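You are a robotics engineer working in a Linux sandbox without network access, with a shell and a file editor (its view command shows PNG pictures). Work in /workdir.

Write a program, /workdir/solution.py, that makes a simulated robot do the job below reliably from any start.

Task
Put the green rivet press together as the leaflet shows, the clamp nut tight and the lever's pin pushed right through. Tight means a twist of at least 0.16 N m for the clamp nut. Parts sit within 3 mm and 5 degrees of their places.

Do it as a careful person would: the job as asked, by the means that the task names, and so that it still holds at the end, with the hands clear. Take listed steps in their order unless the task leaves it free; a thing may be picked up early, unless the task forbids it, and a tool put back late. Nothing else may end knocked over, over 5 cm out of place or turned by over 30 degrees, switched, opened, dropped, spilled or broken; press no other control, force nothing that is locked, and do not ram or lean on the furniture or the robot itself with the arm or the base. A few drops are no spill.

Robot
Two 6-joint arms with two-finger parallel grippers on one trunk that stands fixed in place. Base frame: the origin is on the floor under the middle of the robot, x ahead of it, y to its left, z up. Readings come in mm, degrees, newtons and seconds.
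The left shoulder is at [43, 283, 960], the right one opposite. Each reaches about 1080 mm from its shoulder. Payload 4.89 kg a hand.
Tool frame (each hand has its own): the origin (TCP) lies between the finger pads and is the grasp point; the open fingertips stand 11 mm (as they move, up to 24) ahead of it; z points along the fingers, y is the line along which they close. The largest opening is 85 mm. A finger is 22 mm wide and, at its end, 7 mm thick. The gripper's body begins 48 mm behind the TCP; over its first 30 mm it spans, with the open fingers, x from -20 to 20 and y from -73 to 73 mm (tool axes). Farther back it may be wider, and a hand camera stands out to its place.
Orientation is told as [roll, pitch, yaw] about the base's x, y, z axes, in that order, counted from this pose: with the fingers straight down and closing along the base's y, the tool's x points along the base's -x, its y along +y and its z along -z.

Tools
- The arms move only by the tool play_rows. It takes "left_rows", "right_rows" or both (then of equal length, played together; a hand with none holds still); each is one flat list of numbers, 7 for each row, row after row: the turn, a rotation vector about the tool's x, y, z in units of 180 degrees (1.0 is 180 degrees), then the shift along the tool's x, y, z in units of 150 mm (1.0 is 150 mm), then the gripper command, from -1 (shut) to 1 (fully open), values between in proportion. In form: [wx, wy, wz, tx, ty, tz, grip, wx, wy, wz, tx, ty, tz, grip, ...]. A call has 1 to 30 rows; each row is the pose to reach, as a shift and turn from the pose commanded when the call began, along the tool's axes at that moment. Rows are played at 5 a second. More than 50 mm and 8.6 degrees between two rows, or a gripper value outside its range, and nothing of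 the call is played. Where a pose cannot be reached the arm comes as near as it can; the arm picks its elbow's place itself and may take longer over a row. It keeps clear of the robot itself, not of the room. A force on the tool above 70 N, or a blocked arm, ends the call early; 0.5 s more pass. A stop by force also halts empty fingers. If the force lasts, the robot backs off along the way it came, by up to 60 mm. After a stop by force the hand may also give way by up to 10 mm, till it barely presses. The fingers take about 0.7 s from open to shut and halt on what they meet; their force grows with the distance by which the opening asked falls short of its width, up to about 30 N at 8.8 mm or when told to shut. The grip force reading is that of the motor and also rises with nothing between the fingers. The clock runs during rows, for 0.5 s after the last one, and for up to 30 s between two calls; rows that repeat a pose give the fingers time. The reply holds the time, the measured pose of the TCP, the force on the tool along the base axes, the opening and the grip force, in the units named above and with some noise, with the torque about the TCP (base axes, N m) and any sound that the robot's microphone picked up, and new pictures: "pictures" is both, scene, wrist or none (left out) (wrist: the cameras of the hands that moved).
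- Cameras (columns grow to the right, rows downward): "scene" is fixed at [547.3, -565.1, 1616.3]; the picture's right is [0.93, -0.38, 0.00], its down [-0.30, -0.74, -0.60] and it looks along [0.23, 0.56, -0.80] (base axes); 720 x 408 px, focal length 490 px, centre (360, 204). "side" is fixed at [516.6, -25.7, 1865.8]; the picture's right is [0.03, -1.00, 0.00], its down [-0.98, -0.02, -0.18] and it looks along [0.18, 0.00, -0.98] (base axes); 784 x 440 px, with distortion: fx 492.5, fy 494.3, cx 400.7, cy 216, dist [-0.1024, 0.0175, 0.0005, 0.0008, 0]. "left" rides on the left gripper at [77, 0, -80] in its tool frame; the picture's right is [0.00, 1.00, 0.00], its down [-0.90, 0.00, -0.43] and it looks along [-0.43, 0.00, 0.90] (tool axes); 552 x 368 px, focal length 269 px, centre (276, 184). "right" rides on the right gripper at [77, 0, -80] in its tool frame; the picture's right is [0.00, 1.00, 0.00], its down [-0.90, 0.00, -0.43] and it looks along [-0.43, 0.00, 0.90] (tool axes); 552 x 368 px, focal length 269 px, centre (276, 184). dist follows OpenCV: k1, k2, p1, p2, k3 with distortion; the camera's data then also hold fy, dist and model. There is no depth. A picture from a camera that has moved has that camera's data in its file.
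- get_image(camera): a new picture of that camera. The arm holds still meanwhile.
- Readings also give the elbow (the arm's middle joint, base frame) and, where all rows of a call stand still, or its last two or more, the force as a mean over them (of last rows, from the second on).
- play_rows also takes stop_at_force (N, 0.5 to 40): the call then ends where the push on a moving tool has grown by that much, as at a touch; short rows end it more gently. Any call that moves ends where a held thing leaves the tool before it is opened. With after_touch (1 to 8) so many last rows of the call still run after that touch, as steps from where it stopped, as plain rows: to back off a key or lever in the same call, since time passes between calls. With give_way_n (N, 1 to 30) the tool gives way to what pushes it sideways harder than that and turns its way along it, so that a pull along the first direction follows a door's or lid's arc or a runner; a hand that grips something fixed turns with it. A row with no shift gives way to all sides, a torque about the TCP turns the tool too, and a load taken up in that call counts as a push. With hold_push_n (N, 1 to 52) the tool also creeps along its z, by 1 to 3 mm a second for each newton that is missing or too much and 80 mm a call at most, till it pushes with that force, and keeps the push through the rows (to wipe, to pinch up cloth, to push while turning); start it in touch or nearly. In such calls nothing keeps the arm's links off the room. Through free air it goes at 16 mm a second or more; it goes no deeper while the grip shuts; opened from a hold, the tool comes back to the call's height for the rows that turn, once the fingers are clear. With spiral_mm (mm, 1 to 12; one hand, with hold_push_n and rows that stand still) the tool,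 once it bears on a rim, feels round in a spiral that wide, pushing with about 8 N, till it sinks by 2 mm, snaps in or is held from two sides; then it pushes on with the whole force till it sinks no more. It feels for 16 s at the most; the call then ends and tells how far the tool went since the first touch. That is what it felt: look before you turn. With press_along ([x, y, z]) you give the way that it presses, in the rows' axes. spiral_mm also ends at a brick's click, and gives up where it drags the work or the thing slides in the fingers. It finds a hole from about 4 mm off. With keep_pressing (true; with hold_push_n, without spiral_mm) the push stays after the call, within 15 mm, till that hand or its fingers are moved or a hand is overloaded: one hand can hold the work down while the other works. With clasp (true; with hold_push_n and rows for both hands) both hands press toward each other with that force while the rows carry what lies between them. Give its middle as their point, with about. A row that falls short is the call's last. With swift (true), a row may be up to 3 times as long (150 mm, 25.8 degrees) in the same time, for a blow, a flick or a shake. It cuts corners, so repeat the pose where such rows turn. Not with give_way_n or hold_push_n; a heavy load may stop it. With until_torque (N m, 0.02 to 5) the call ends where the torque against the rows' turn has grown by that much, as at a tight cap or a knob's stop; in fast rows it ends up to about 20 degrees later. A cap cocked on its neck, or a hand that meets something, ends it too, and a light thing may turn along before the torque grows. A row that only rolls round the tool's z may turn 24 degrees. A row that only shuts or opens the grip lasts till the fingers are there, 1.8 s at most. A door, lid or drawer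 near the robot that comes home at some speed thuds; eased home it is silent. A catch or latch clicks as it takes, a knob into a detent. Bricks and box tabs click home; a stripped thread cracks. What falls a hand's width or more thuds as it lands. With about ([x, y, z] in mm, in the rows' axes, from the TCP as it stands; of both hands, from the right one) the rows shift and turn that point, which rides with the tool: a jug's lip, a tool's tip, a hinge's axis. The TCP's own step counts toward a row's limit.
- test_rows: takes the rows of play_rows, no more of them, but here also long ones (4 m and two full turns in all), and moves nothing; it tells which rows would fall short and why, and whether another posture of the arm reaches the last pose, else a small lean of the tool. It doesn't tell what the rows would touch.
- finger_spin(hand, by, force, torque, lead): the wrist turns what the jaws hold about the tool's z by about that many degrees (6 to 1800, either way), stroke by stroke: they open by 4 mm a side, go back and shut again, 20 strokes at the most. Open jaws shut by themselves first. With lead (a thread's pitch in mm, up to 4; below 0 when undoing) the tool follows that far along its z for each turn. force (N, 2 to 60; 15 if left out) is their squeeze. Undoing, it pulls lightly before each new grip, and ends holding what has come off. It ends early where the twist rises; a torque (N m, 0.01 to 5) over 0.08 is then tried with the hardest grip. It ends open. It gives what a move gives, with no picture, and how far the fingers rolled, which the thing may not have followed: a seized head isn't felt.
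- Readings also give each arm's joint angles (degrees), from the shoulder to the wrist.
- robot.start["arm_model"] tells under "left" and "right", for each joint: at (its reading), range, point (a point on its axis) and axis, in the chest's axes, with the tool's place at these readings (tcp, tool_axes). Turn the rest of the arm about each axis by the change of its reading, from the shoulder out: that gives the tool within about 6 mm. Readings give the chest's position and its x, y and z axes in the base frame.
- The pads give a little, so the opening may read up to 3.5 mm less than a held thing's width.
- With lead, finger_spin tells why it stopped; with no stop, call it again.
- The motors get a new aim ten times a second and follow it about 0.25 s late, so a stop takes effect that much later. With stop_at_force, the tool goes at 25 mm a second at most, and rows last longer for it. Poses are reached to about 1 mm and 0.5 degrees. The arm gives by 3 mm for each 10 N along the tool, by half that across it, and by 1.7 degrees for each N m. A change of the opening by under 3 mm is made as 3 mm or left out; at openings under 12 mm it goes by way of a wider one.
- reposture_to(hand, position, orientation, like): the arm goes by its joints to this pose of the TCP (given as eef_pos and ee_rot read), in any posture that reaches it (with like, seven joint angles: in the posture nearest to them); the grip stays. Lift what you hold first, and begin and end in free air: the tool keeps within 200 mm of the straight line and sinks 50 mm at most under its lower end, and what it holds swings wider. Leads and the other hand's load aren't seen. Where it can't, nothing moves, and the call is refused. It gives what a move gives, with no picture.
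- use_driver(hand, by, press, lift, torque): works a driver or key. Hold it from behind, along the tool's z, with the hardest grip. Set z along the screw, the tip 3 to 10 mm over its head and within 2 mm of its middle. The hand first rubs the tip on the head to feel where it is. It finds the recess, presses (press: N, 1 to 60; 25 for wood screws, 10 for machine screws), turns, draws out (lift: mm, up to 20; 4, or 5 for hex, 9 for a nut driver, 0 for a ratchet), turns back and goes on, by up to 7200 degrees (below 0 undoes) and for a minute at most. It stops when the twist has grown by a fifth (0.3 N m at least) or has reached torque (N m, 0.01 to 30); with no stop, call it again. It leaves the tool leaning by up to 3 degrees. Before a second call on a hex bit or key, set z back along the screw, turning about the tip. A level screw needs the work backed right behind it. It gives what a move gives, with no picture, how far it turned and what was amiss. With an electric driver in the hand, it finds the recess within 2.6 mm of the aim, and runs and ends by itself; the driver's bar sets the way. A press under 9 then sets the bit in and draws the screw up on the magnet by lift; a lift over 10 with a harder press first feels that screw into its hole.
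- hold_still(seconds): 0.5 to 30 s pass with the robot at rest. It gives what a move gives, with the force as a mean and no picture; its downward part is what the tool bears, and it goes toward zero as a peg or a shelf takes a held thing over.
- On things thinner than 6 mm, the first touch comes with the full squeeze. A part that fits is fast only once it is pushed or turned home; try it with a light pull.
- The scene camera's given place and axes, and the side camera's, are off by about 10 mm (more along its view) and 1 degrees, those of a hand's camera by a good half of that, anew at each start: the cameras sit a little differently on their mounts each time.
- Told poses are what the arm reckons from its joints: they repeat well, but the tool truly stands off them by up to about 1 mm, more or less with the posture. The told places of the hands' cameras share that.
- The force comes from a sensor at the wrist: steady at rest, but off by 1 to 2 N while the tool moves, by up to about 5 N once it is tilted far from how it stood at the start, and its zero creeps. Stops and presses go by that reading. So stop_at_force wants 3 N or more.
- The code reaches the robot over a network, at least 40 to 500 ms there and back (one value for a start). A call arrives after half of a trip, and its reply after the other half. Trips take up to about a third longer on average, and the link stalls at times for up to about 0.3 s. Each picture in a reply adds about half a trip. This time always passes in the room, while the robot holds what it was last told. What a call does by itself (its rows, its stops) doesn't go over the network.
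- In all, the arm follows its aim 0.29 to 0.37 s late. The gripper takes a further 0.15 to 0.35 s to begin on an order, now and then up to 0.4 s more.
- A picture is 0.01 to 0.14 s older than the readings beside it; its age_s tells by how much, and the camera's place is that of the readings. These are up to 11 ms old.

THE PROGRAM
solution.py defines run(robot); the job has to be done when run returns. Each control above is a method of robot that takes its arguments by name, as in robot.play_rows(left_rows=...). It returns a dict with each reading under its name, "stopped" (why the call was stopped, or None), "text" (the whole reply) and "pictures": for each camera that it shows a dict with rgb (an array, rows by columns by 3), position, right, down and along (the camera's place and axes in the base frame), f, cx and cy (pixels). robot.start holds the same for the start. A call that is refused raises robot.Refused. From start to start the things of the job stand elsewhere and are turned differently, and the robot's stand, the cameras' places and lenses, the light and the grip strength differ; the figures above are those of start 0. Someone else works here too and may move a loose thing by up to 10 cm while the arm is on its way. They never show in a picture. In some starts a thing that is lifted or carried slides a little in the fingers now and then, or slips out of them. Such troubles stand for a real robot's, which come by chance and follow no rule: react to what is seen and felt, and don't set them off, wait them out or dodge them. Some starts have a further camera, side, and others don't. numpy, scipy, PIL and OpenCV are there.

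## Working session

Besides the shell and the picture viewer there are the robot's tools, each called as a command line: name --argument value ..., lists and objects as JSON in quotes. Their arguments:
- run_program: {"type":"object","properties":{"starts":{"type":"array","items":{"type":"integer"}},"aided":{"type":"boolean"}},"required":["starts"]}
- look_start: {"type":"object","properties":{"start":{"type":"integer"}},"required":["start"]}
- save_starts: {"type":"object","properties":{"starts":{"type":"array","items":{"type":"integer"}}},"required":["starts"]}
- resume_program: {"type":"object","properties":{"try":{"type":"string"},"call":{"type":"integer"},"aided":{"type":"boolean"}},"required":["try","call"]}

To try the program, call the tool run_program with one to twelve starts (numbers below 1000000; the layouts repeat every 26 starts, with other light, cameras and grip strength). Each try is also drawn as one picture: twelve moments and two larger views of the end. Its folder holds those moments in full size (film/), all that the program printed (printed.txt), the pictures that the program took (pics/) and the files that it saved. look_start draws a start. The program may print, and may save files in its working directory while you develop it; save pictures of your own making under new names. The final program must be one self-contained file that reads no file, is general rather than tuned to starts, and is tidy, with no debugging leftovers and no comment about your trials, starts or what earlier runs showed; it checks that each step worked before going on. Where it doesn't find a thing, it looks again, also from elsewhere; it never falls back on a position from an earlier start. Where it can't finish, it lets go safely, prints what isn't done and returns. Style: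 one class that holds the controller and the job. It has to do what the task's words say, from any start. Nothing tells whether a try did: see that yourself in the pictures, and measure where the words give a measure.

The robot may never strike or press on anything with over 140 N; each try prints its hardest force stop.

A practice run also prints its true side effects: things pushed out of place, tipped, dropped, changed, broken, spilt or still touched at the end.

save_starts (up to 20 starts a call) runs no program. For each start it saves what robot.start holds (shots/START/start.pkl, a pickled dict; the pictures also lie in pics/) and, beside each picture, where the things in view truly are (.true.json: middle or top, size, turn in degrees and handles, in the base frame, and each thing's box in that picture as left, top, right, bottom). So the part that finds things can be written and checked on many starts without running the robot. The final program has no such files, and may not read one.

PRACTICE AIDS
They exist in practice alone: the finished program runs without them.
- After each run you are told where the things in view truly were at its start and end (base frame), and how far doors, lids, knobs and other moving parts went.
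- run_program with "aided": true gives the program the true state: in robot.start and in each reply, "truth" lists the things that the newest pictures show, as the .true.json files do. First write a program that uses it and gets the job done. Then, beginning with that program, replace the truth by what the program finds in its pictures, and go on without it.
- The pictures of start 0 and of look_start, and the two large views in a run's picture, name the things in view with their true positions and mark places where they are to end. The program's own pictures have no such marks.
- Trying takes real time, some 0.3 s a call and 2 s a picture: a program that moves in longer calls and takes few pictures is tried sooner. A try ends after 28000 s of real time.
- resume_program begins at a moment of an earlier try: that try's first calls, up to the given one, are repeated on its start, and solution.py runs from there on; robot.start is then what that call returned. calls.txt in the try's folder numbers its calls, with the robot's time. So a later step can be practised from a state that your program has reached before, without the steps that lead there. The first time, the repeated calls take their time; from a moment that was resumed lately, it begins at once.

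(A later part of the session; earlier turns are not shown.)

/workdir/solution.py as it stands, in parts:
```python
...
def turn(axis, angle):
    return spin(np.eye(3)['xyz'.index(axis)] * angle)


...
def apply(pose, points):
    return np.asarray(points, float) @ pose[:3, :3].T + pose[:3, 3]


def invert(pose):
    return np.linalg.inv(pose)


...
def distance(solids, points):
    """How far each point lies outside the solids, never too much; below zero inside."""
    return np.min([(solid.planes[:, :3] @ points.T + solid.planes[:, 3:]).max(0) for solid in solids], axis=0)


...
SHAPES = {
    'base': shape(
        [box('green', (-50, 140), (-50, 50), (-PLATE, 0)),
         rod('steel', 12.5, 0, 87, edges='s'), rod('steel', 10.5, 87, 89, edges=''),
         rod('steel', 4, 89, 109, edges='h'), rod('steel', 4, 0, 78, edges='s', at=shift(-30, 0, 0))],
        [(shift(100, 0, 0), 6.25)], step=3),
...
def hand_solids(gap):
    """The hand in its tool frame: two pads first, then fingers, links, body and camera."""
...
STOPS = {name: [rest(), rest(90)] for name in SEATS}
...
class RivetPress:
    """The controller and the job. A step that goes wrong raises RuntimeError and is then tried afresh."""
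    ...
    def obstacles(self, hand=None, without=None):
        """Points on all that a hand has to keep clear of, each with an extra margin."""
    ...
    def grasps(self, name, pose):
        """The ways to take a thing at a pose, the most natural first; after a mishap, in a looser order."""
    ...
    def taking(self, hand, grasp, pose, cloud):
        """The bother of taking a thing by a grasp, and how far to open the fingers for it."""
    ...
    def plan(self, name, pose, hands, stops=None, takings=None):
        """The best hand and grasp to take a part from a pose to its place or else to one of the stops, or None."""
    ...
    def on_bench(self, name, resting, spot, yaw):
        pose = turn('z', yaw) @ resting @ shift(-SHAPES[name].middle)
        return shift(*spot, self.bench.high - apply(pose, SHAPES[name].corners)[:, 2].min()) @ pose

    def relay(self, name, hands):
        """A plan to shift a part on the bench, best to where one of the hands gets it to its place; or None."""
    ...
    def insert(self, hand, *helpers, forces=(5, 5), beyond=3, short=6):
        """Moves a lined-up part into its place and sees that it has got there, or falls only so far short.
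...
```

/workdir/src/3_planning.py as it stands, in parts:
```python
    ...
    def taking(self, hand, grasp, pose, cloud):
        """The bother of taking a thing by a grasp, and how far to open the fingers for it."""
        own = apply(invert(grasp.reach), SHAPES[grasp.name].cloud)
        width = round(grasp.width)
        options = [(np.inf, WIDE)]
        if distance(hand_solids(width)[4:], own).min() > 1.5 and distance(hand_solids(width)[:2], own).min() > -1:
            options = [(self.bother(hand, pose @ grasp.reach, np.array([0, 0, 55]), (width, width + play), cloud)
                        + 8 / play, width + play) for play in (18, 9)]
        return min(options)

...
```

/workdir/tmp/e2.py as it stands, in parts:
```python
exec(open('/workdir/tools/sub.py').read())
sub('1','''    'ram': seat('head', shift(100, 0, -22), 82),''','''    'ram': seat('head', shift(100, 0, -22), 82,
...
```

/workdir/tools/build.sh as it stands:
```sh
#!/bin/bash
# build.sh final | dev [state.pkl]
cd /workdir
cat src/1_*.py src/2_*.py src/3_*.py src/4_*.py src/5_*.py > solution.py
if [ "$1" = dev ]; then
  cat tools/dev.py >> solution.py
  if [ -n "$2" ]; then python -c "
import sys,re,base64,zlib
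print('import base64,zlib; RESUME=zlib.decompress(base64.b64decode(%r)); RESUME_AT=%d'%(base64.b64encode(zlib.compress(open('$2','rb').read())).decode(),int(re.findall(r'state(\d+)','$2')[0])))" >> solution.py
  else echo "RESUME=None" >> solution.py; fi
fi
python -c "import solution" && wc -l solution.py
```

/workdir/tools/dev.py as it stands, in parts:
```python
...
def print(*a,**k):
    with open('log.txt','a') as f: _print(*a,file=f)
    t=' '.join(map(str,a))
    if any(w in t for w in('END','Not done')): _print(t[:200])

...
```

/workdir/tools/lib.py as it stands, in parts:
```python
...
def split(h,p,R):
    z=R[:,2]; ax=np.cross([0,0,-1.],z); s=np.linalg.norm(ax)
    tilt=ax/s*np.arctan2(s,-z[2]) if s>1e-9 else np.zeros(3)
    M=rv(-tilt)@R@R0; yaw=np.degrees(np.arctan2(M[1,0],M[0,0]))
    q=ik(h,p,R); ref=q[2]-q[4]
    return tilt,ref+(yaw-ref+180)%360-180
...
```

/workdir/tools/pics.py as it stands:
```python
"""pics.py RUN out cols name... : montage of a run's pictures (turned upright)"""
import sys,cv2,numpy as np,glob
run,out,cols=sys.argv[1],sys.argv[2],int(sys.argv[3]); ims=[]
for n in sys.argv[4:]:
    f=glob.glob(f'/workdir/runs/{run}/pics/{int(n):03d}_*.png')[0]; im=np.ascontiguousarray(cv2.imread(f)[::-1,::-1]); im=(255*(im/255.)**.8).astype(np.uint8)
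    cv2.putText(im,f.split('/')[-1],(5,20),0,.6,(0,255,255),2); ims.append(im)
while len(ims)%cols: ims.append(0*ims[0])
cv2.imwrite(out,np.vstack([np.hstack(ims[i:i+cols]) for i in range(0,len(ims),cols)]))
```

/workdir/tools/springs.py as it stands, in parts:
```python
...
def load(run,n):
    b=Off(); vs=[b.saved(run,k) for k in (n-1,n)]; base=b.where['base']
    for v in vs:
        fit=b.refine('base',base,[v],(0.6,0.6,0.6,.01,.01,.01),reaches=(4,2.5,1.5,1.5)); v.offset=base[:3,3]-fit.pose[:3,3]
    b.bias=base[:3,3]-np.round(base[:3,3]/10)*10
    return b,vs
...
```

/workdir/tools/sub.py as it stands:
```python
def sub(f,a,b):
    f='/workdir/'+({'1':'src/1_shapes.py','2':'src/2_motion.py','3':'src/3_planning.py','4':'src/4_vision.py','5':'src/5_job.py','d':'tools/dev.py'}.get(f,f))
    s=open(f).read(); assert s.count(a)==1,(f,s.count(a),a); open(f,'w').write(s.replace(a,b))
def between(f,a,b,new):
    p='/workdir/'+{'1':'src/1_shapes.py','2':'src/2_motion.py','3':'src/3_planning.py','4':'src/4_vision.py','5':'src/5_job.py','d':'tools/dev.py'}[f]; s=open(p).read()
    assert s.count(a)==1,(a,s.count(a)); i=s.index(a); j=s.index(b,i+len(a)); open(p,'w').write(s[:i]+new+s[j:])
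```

View /tmp/a.png

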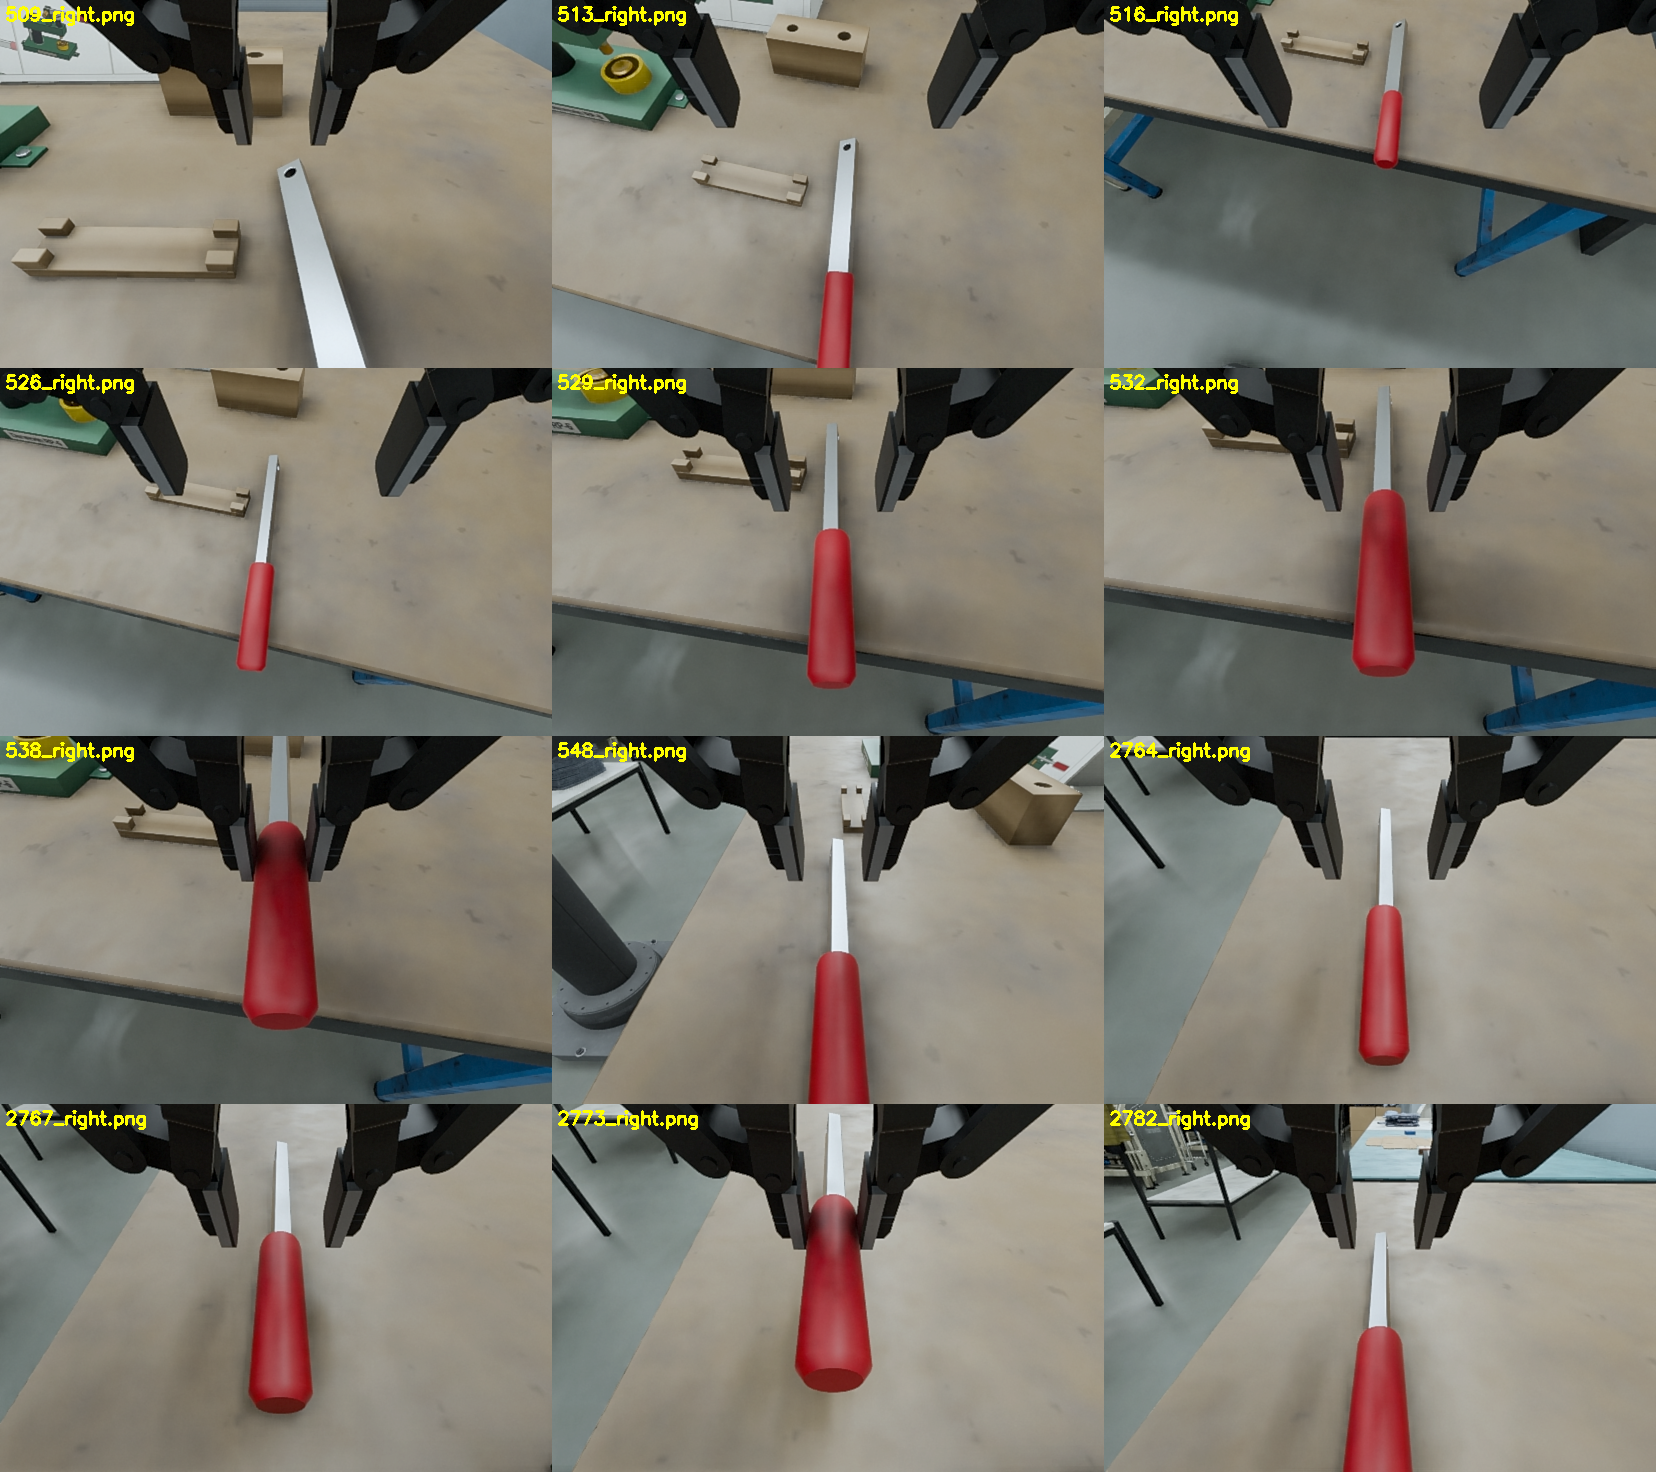

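View /tmp/b.png

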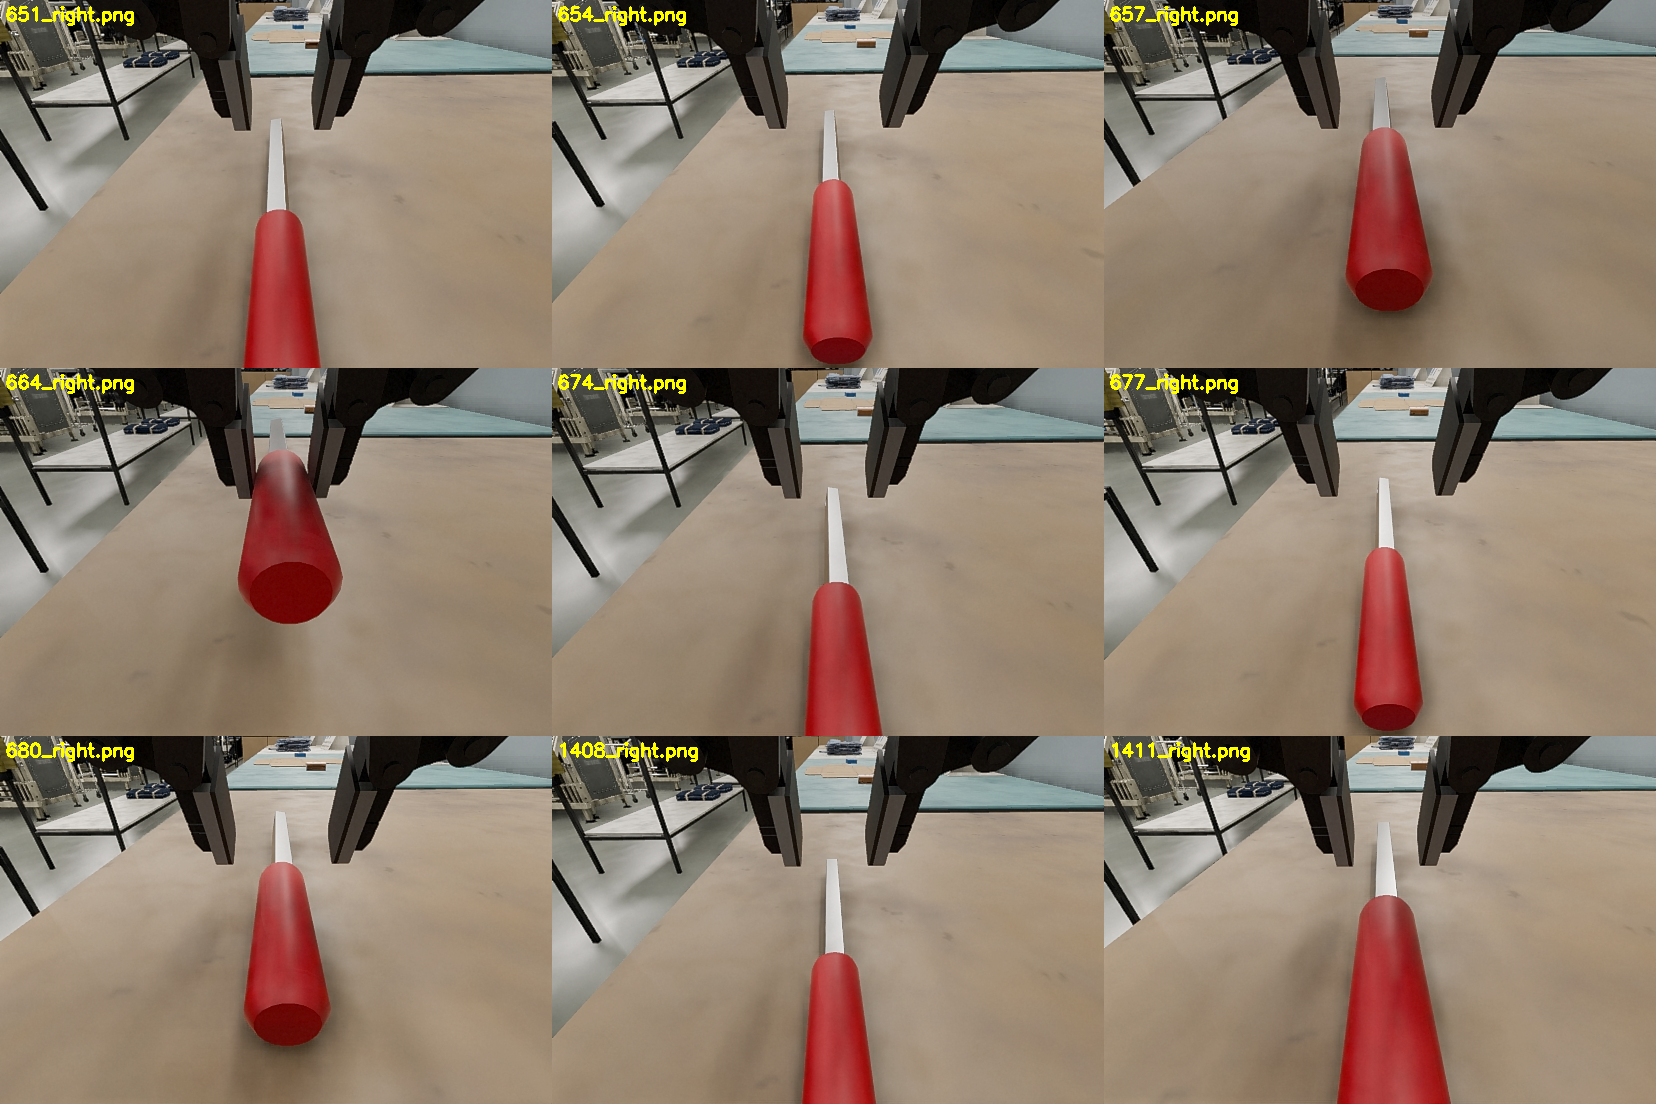

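```bash
cd /workdir && export OMP_NUM_THREADS=1 OPENBLAS_NUM_THREADS=1 && ls runs/047_start60/state*.pkl | tail -3 && cat > /tmp/t1.py <<'E'
import sys,pickle,glob,numpy as np
sys.path.insert(0,'/workdir')
import solution as S
from solution import *
f=sorted(glob.glob('/workdir/runs/047_start60/state*.pkl'))
for g in f[::-1]:
    st=pickle.load(open(g,'rb'))
    if 'ram' in st['done'] and not st['held'] and 'lever' in st['where']: break
print(g)
b=RivetPress.__new__(RivetPress); vars(b).update(st)
p0=b.on_bench('lever',STOPS['lever'][0][0],(700,-250),-90)
for roll in (0,4,6,8,10,12,14,16,18):
    p=b.plan('lever',p0@turn('x',roll),['right'])
    print(roll,p and (round(p.cost,2),p.width))
E
python /tmp/t1.py
```

```text
runs/047_start60/state0542.pkl
runs/047_start60/state0681.pkl
runs/047_start60/state0745.pkl
/workdir/runs/047_start60/state0745.pkl
0 None
4 None
6 None
8 None
10 None
12 None
14 None
16 None
18 None
```

```bash
cd /workdir && export OMP_NUM_THREADS=1 OPENBLAS_NUM_THREADS=1 && cat > /tmp/t1.py <<'E'
import sys,pickle,glob,numpy as np
sys.path.insert(0,'/workdir')
import solution as S
from solution import *
np.set_printoptions(precision=1,suppress=True)
f=sorted(glob.glob('/workdir/runs/047_start60/state*.pkl'))
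for g in f[::-1]:
    st=pickle.load(open(g,'rb'))
    if 'ram' in st['done'] and not st['held'] and 'lever' in st['where']: break
print(g,{k:v[:3,3] for k,v in st['where'].items()})
b=RivetPress.__new__(RivetPress); vars(b).update(st)
p0=b.relay('lever',['right']).goal; print(p0[:3,3])
for roll in (0,4,6,8,10,12,14,16,18):
    p=b.plan('lever',p0@turn('x',roll),['right'])
    print(roll,p and (round(p.cost,2),p.width))
E
python /tmp/t1.py
```

```text
/workdir/runs/047_start60/state0745.pkl {'base': array([790.2, 199. , 760.5]), 'leaflet': array([1037.4,   54.4,  742.8]), 'lever': array([602.6, -67.4, 748. ]), 'nut': array([790.4, 198.8, 852. ]), 'pin': array([ 742.5, -249. ,  748.5]), 'block': array([880.2, -71.4, 790.6]), 'cradle': array([703.2, -75.5, 740.9]), 'die': array([789.5,  99. , 746.4]), 'guard': array([789.7,  99.7, 761. ]), 'collar': array([789.7, 198.6, 761.3]), 'head': array([789.1, 199.2, 820.3]), 'spring': array([789.6,  99.6, 848.8]), 'ram': array([787. ,  98.7, 797.4])}
[701.4 522.7 750. ]
0 None
4 None
6 None
8 None
10 None
12 None
14 None
16 None
18 None
```

```bash
cd /workdir && export OMP_NUM_THREADS=1 OPENBLAS_NUM_THREADS=1 && grep -n -E "plan lever|RELAY lever|ROLL|STEP" runs/047_start60/log.txt | tail -12; cat > /tmp/t1.py <<'E'
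import sys,pickle,glob,numpy as np
sys.path.insert(0,'/workdir')
import solution as S
from solution import *
np.set_printoptions(precision=2,suppress=True)
st=pickle.load(open('/workdir/runs/047_start60/state0745.pkl','rb'))
b=RivetPress.__new__(RivetPress); vars(b).update(st)
print(b.where['lever'], b.mishaps)
p0=b.on_bench('lever',STOPS['lever'][0][0],(720,-400),-90); del b.where['pin']
cloud=b.obstacles(without='lever')
for roll in (0,4,6,8,10,12,14,16,18):
    pose=p0@turn('x',roll)
    p=b.plan('lever',pose,['right'])
    g=[g for g in b.grasps('lever',pose) if g.fitting]
    if g:
        g=g[0]; own=apply(invert(g.reach),SHAPES['lever'].cloud)
        print(roll,p and (round(p.cost,2),p.width),distance(hand_solids(10)[:2],own).min(),b.taking('right',g,pose,cloud))
E
python /tmp/t1.py
```

```text
3:[60 136s] STEP  finding the parts cpu 15
17:[85 245s] STEP fit die cpu 68
45:[159 425s] STEP fit guard cpu 109
73:[233 586s] STEP fit collar cpu 133
104:[338 836s] STEP fit head cpu 171
124:[393 963s] STEP fit nut cpu 199
140:[415 1006s] STEP  tightening cpu 205
148:[542 1358s] STEP fit spring cpu 206
195:[681 1690s] STEP fit ram cpu 270
224:[745 1856s] STEP fit lever cpu 311
225:[745 1856s]   plan lever right cost 1.9 open 28 w 10 pick [658.6  33.6 772.4] yaw -119 lean 20 -> [787.   20.8 930.1] yaw 89 lean 18 0s
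230:[758 1880s]   plan lever right cost 1.9 open 28 w 10 pick [658.6  33.6 772.4] yaw -119 lean 20 -> [787.   20.8 930.1] yaw 89 lean 18 0s
[[  0.49  -0.87  -0.01 602.55]
 [  0.87   0.49  -0.02 -67.38]
 [  0.02  -0.     1.   748.01]
 [  0.     0.     0.     1.  ]] Counter()
0 (np.float64(1.46), 10) 0.0999999999999952 (np.float64(1.1693114422720932), 28)
4 (np.float64(1.46), 10) -0.44317863248169864 (np.float64(1.1699448390403435), 28)
6 (np.float64(1.46), 10) -0.7050696874953024 (np.float64(1.1704838190936988), 28)
8 (np.float64(1.46), 10) -0.9467108985311627 (np.float64(1.171171785816043), 28)
10 None -1.1912153949503352 (inf, 85)
12 None -1.4282856034886988 (inf, 85)
14 None -1.657655764836293 (inf, 85)
16 None -1.879070515639869 (inf, 85)
```

```bash
cd /workdir && python tools/pics.py 048_start63 /tmp/b.png 3 389 394 402 407 414 415 456 462 463 511 512 522 && python - <<'E'
import glob,os
fs=sorted(glob.glob('/workdir/runs/048_start65/pics/*.png'),key=lambda f:int(os.path.basename(f).split('_')[0]))
fs=[f for f in fs if not os.path.basename(f).startswith('000')]
print([os.path.basename(f)[:-4] for i,f in enumerate(fs)][20:])
E
```

```text
['122_left', '131_right', '135_right', '138_right', '144_right', '149_right', '151_right', '154_right', '158_right', '162_right', '166_right', '172_right', '177_right', '180_right', '183_right', '186_right', '190_right', '196_right', '205_right', '208_right', '217_left', '220_left', '227_left', '243_right', '247_right', '255_right', '264_left', '268_left', '274_right', '278_right', '284_right', '287_right', '293_right', '296_right', '302_left', '305_left', '312_left', '317_left', '319_left', '351_left', '352_left', '355_left', '356_right', '358_left', '359_right', '363_left', '364_right', '370_left', '375_left', '379_left', '386_left',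 '391_left', '393_left', '396_left', '400_left', '403_left', '527_left', '534_right', '538_right', '547_right', '550_right', '555_right', '556_left', '558_right', '559_left', '568_right', '569_left', '575_right', '578_right', '583_right', '586_right', '589_right', '592_right', '598_right', '601_right', '607_right', '610_right', '613_right', '616_right', '622_right', '639_left', '643_left', '649_left', '655_right', '659_right', '665_right', '673_right', '677_right', '687_right', '691_right', '698_right', '701_right', '707_right', '718_right', '723_right', '730_right', '737_right', '741_right', '742_left', '744_right', '745_left', '747_right', '748_left', '750_right', '751_left', '754_right', '758_left', '759_right', '762_left', '773_right', '774_left', '776_right', '777_left', '779_right', '780_left', '784_right', '785_left']
```

View /tmp/b.png

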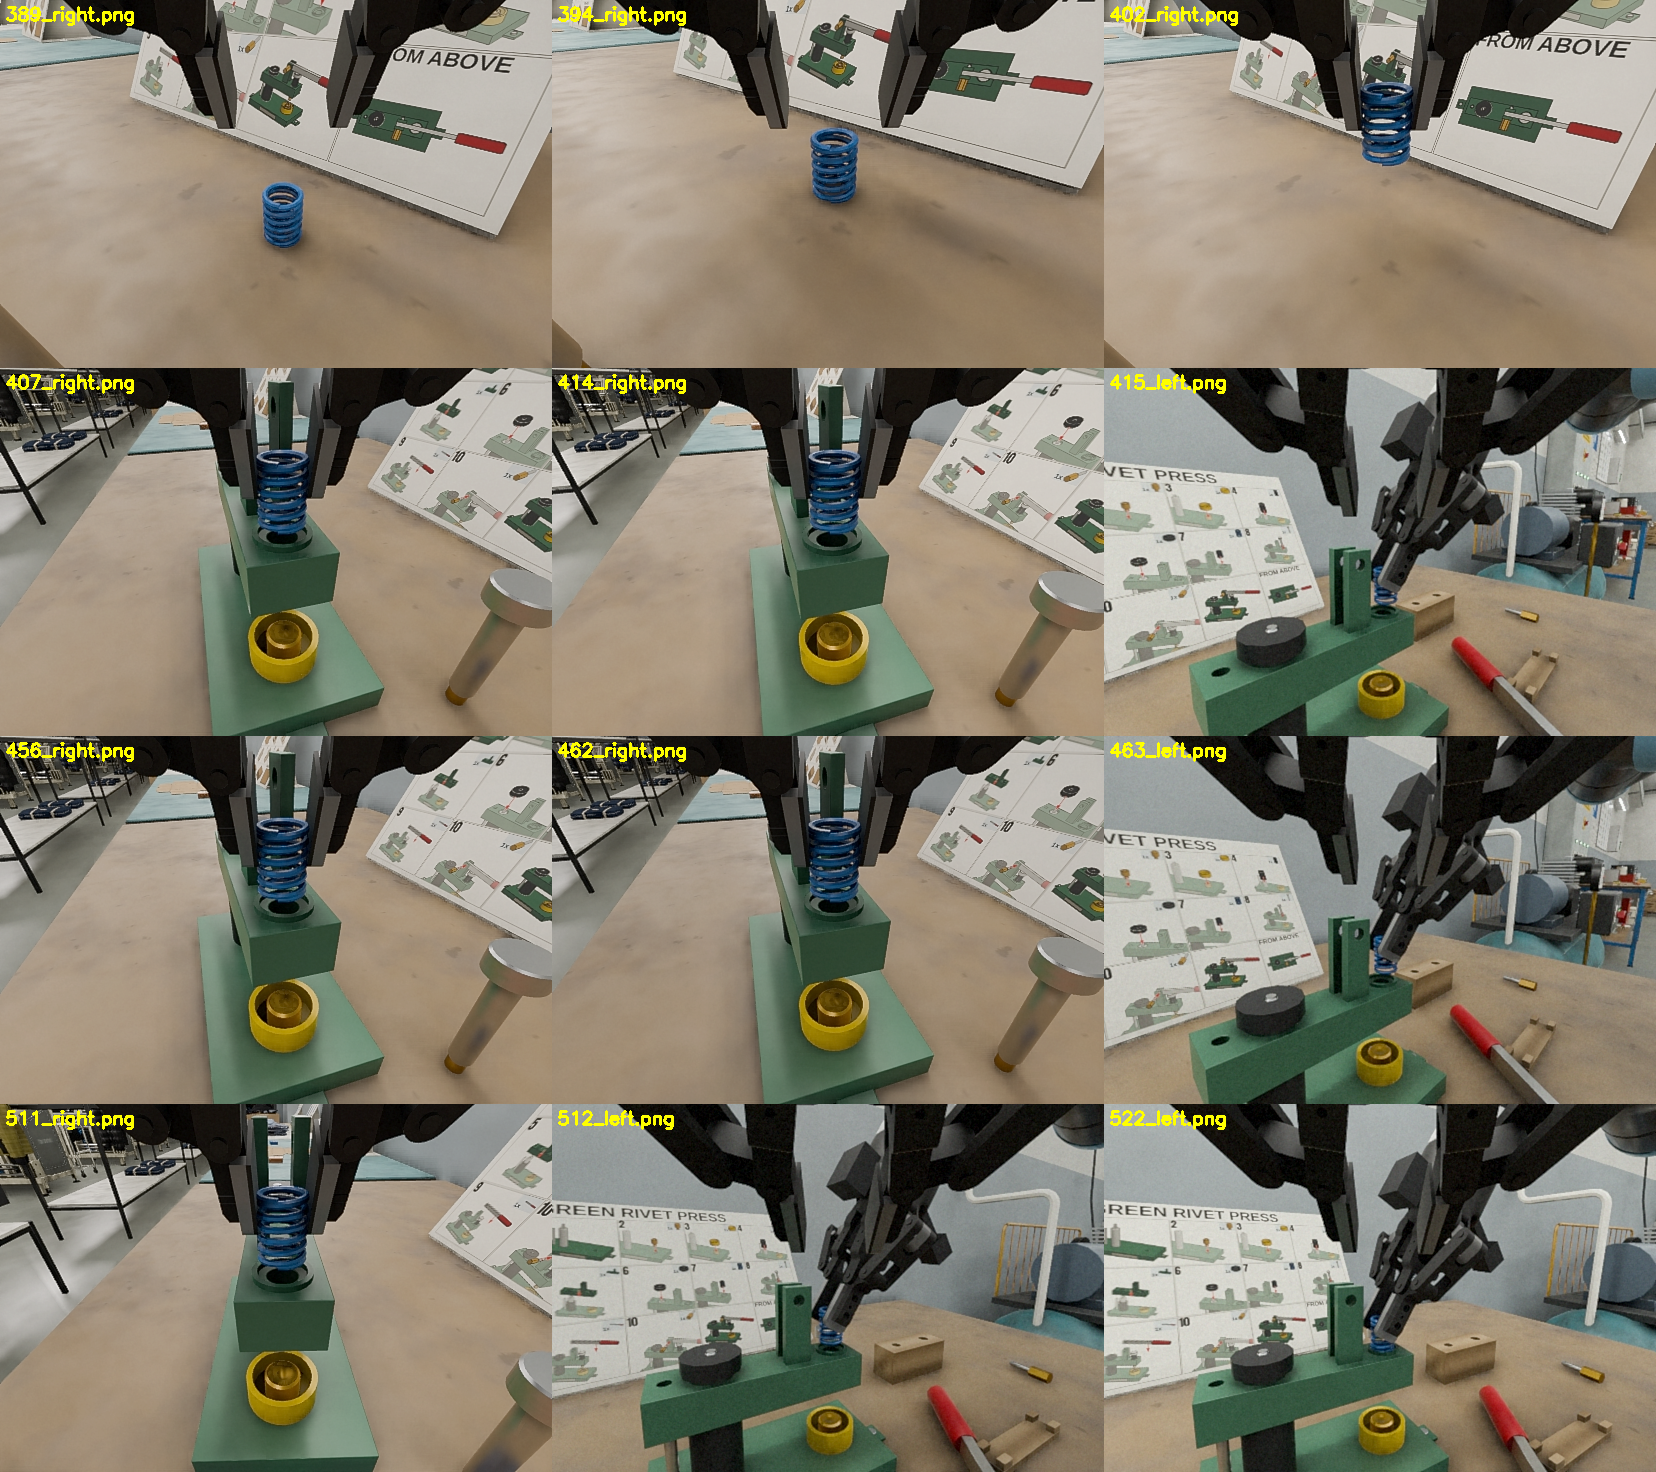

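```bash
cd /workdir && python tools/pics.py 048_start65 /tmp/b.png 4 172 177 186 196 205 208 227 243 255 268 278 284 296 312 317 319 351 355 356 364 && sed -n 165,300p runs/048_start65/calls.txt | awk '{printf "%s:%s%s ", $1,$2,($4=="get_image"?"*":"")}'
```

```text
165:418.6* 166:420.7 167:423.4 168:426.1 169:427.8 170:429.1 171:431.1 172:432.4 173:432.7* 174:438.0 175:439.3 176:439.6* 177:457.2 178:458.5 179:459.8 180:461.0 181:468.3 182:469.9 183:471.2 184:471.5* 185:473.0 186:475.9 187:476.1* 188:477.7 189:480.0 190:482.0 191:484.3 192:486.0 193:486.2* 194:493.4 195:494.6 196:495.8 197:498.9 198:500.8 199:502.7 200:504.9 201:516.8 202:518.1 203:519.3 204:520.6 205:528.0 206:529.3 207:530.5 208:530.8* 209:532.4 210:533.6 211:536.5 212:536.7* 213:538.4 214:539.7 215:542.0 216:543.8 217:546.1 218:547.8 219:548.0* 220:550.6 221:552.9 222:555.5 223:558.3 224:564.4 225:565.7 226:572.0 227:573.2 228:573.5* 229:578.7 230:580.0 231:580.3* 232:597.7 233:599.0 234:606.3 235:607.5 236:608.8 237:609.0* 238:610.6 239:613.5 240:613.7* 241:615.3 242:617.6 243:619.7 244:621.9 245:623.6 246:623.9* 247:627.8 248:629.1 249:629.3* 250:630.8 251:637.7 252:644.6 253:649.6 254:649.8* 255:652.5 256:654.5 257:654.8* 258:661.7 259:662.9 260:664.2 261:670.1 262:671.3 263:671.5* 264:673.2 265:676.0 266:676.3* 267:677.9 268:680.2 269:682.6 270:684.9 271:686.5 272:686.8* 273:691.9 274:693.2 275:694.5 276:695.8 277:696.0* 278:698.3 279:698.5* 280:700.9 281:707.8 282:710.0 283:711.5 284:712.9 285:714.6 286:716.0 287:717.5 288:719.4 289:720.8 290:722.3 291:724.5 292:726.0 293:727.5 294:729.1 295:730.5 296:732.0 297:733.5 298:735.0 299:736.4 300:737.9 
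```

View /tmp/b.png

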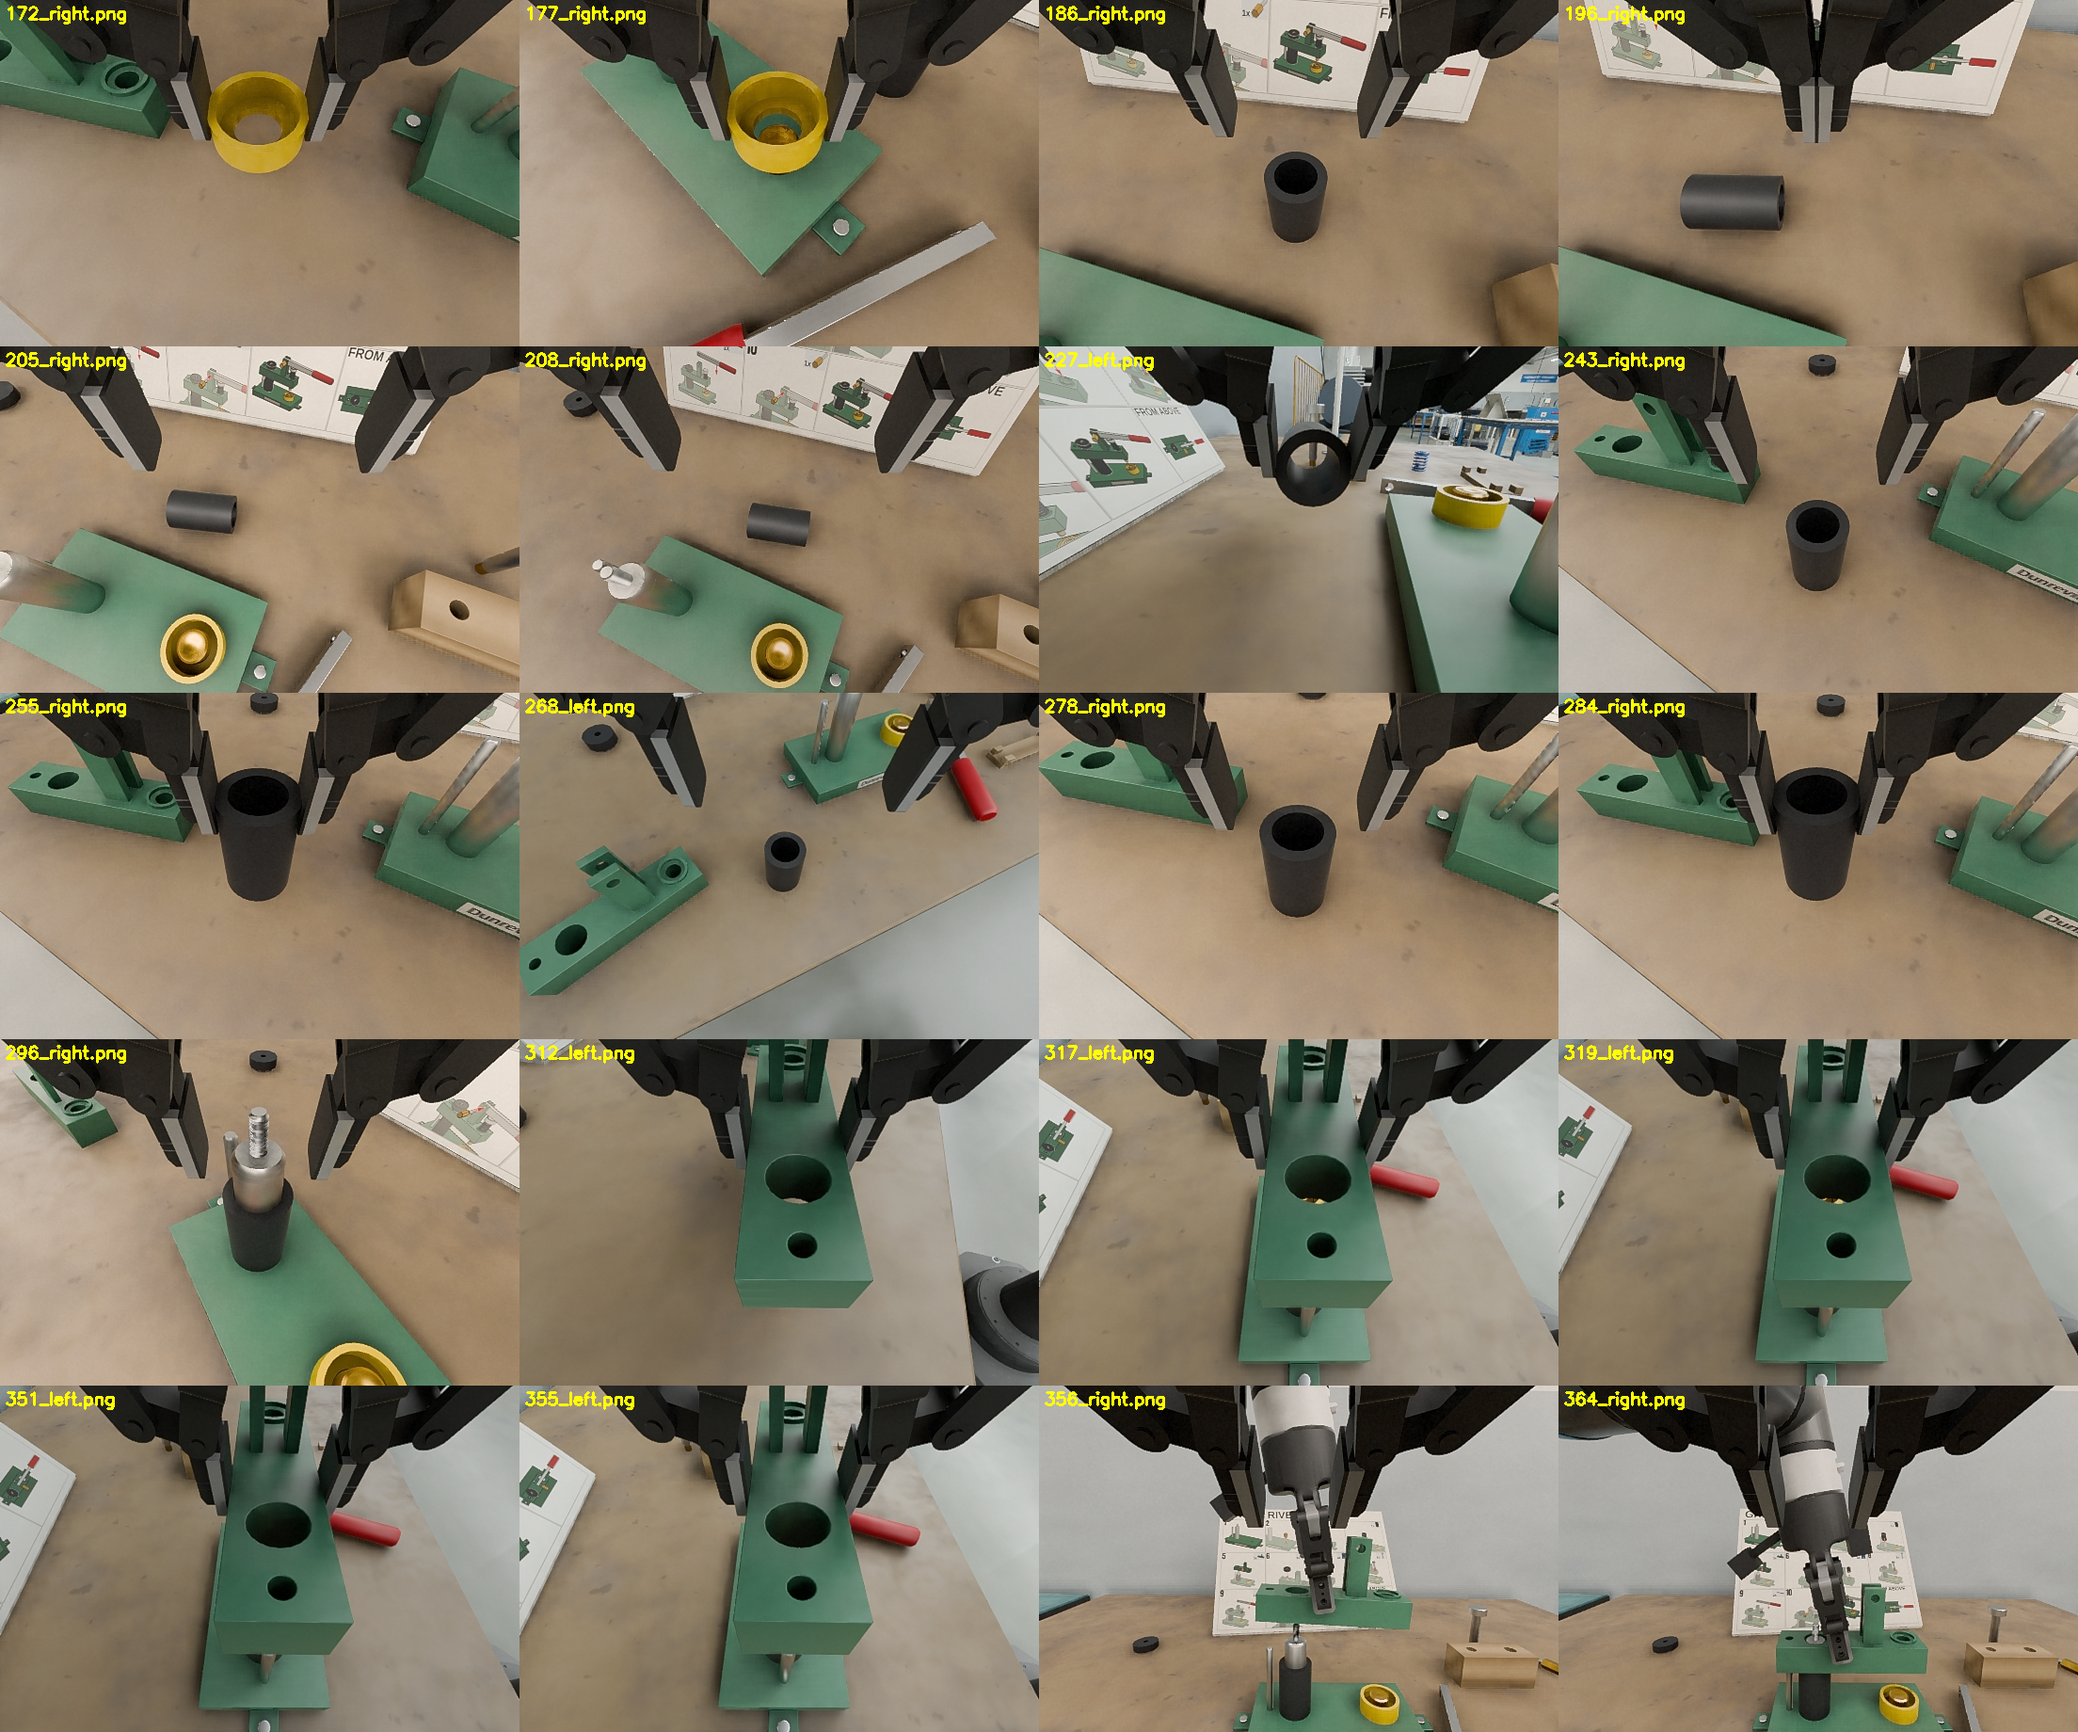

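```bash
cd /workdir && export OMP_NUM_THREADS=1 OPENBLAS_NUM_THREADS=1 && python - <<'E'
exec(open('/workdir/tools/sub.py').read())
sub('3',"own = apply(invert(grasp.reach), SHAPES[grasp.name].cloud)","own = apply(invert(grasp.grip), SHAPES[grasp.name].cloud)")
E
tools/build.sh final && python /tmp/t1.py | tail -9 && cat tools/falls.py && ls -d runs/04[3-7]*
```

```text
1622 solution.py
 [  0.     0.     0.     1.  ]] Counter()
0 (np.float64(1.46), 10) 0.0999999999999952 (np.float64(1.1693114422720932), 28)
4 (np.float64(1.46), 10) -0.44317863248169864 (np.float64(1.1699448390403435), 28)
6 (np.float64(1.46), 10) -0.7050696874953024 (np.float64(1.1704838190936988), 28)
8 (np.float64(1.46), 10) -0.9467108985311627 (np.float64(1.171171785816043), 28)
10 (np.float64(1.46), 10) -1.1912153949503352 (np.float64(1.1720094585574516), 28)
12 (np.float64(1.46), 10) -1.4282856034886988 (np.float64(1.1729976572954985), 28)
14 (np.float64(1.46), 10) -1.657655764836293 (np.float64(1.1741373065231078), 28)
16 (np.float64(1.47), 10) -1.879070515639869 (np.float64(1.1754294393853935), 28)
"""planning coverage for fallen parts: falls.py seed count names..."""
exec(open('/workdir/tools/off.py').read())
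import copy
rng=np.random.default_rng(int(sys.argv[1])); count=int(sys.argv[2]); names=sys.argv[3:]
ORDER='die guard collar head nut spring ram lever pin'.split()
def state_for(run,name):
    need=set(ORDER[:min(ORDER.index(name),7)])|{'finding the parts'}
    for f in sorted(glob.glob(f'/workdir/runs/{run}/state*.pkl')):
        st=pickle.load(open(f,'rb'))
        if need<=set(st['done']): return st
runs=['043_start%d'%s for s in (33,30,32,40,41,42,43,44,45)]
for name in names:
    for k,(resting,height) in enumerate([f for f in FALLS[name] if abs(f[0][2,2])<.3]):
        if height>30: continue
        res=[]
        for i in range(count):
            run=runs[rng.integers(len(runs))]; b=Off(); vars(b).update(copy.deepcopy(state_for(run,name))); b.robot=b
            b.aim={h:shift(b.shoulder[h]+[460,0,100])@attitude(0) for h in HANDS}
            goal=b.places(name)[0][0]; origin=b.where.pop(name)
            while True:
                spot=origin[:2,3]+rng.random()*(goal-origin)[:2,3]+rng.normal(size=2)*50; yaw=rng.uniform(0,360)
                P=b.on_bench(name,resting,spot,yaw); on=''
                if distance(SHAPES['base'].solids,apply(invert(b.where['base']),np.array([[*spot,b.bench.high+10]])))[0]<-8: P=shift(0,0,PLATE+.01)@P; on='P'
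                pts=apply(P,SHAPES[name].cloud)
                if all(distance(SHAPES[o].solids,apply(invert(Q),pts)).min()>0 for o,Q in b.where.items()) and distance([b.bench],pts*[1,1,.5]).max()<0: break
            b.where[name]=P; hands=HANDS
            if name in('lever','pin'):
                handle = apply(b.places('lever')[0][0], (200, 0, 0))
                hp=sorted(HANDS, key=lambda hand: length(handle - b.shoulder[hand]) - length(b.where['base'][:3, 3] - b.shoulder[hand]))
                hands=[hp[name=='pin']]
            t=time.time(); chain=''; ok=False
            for _ in range(6):
                if name=='lever' and abs(b.where[name][2,1])>.26:
                    Q=b.where[name]; b.where[name]=b.on_bench(name,RESTS[name][0][0],apply(Q,SHAPES[name].middle)[:2],bearing(Q[:3,0])); chain+='o'; continue
                if b.plan(name,b.where[name],hands): ok=True; break
                p=b.relay(name,hands) or b.make_room(name)
                if not p: break
                chain+='r' if p.name==name else 'm'; b.where[p.name]=p.goal
            res.append(f"{'ok' if ok else 'FAIL'}{on}:{chain}({time.time()-t:.0f}s)"+('' if ok else f"[{run[-2:]} {spot.round()} rel {(spot-b.where['base'][:2,3]).round()} z->{bearing(P[:3,2]):.0f}]"))
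        print(name,spin_of(resting).round(),' '.join(res),flush=True)
runs/043_start26
runs/043_start30
runs/043_start32
runs/043_start33
runs/043_start40
runs/043_start41
runs/043_start42
runs/043_start43
runs/043_start44
runs/043_start45
runs/044_start26
runs/045_start52
runs/045_start53
runs/045_start54
runs/045_start55
runs/045_start56
runs/045_start57
runs/046_start54
runs/046_start55
runs/046_start58
runs/046_start59
runs/047_start59
runs/047_start60
runs/047_start61
runs/047_start62
```

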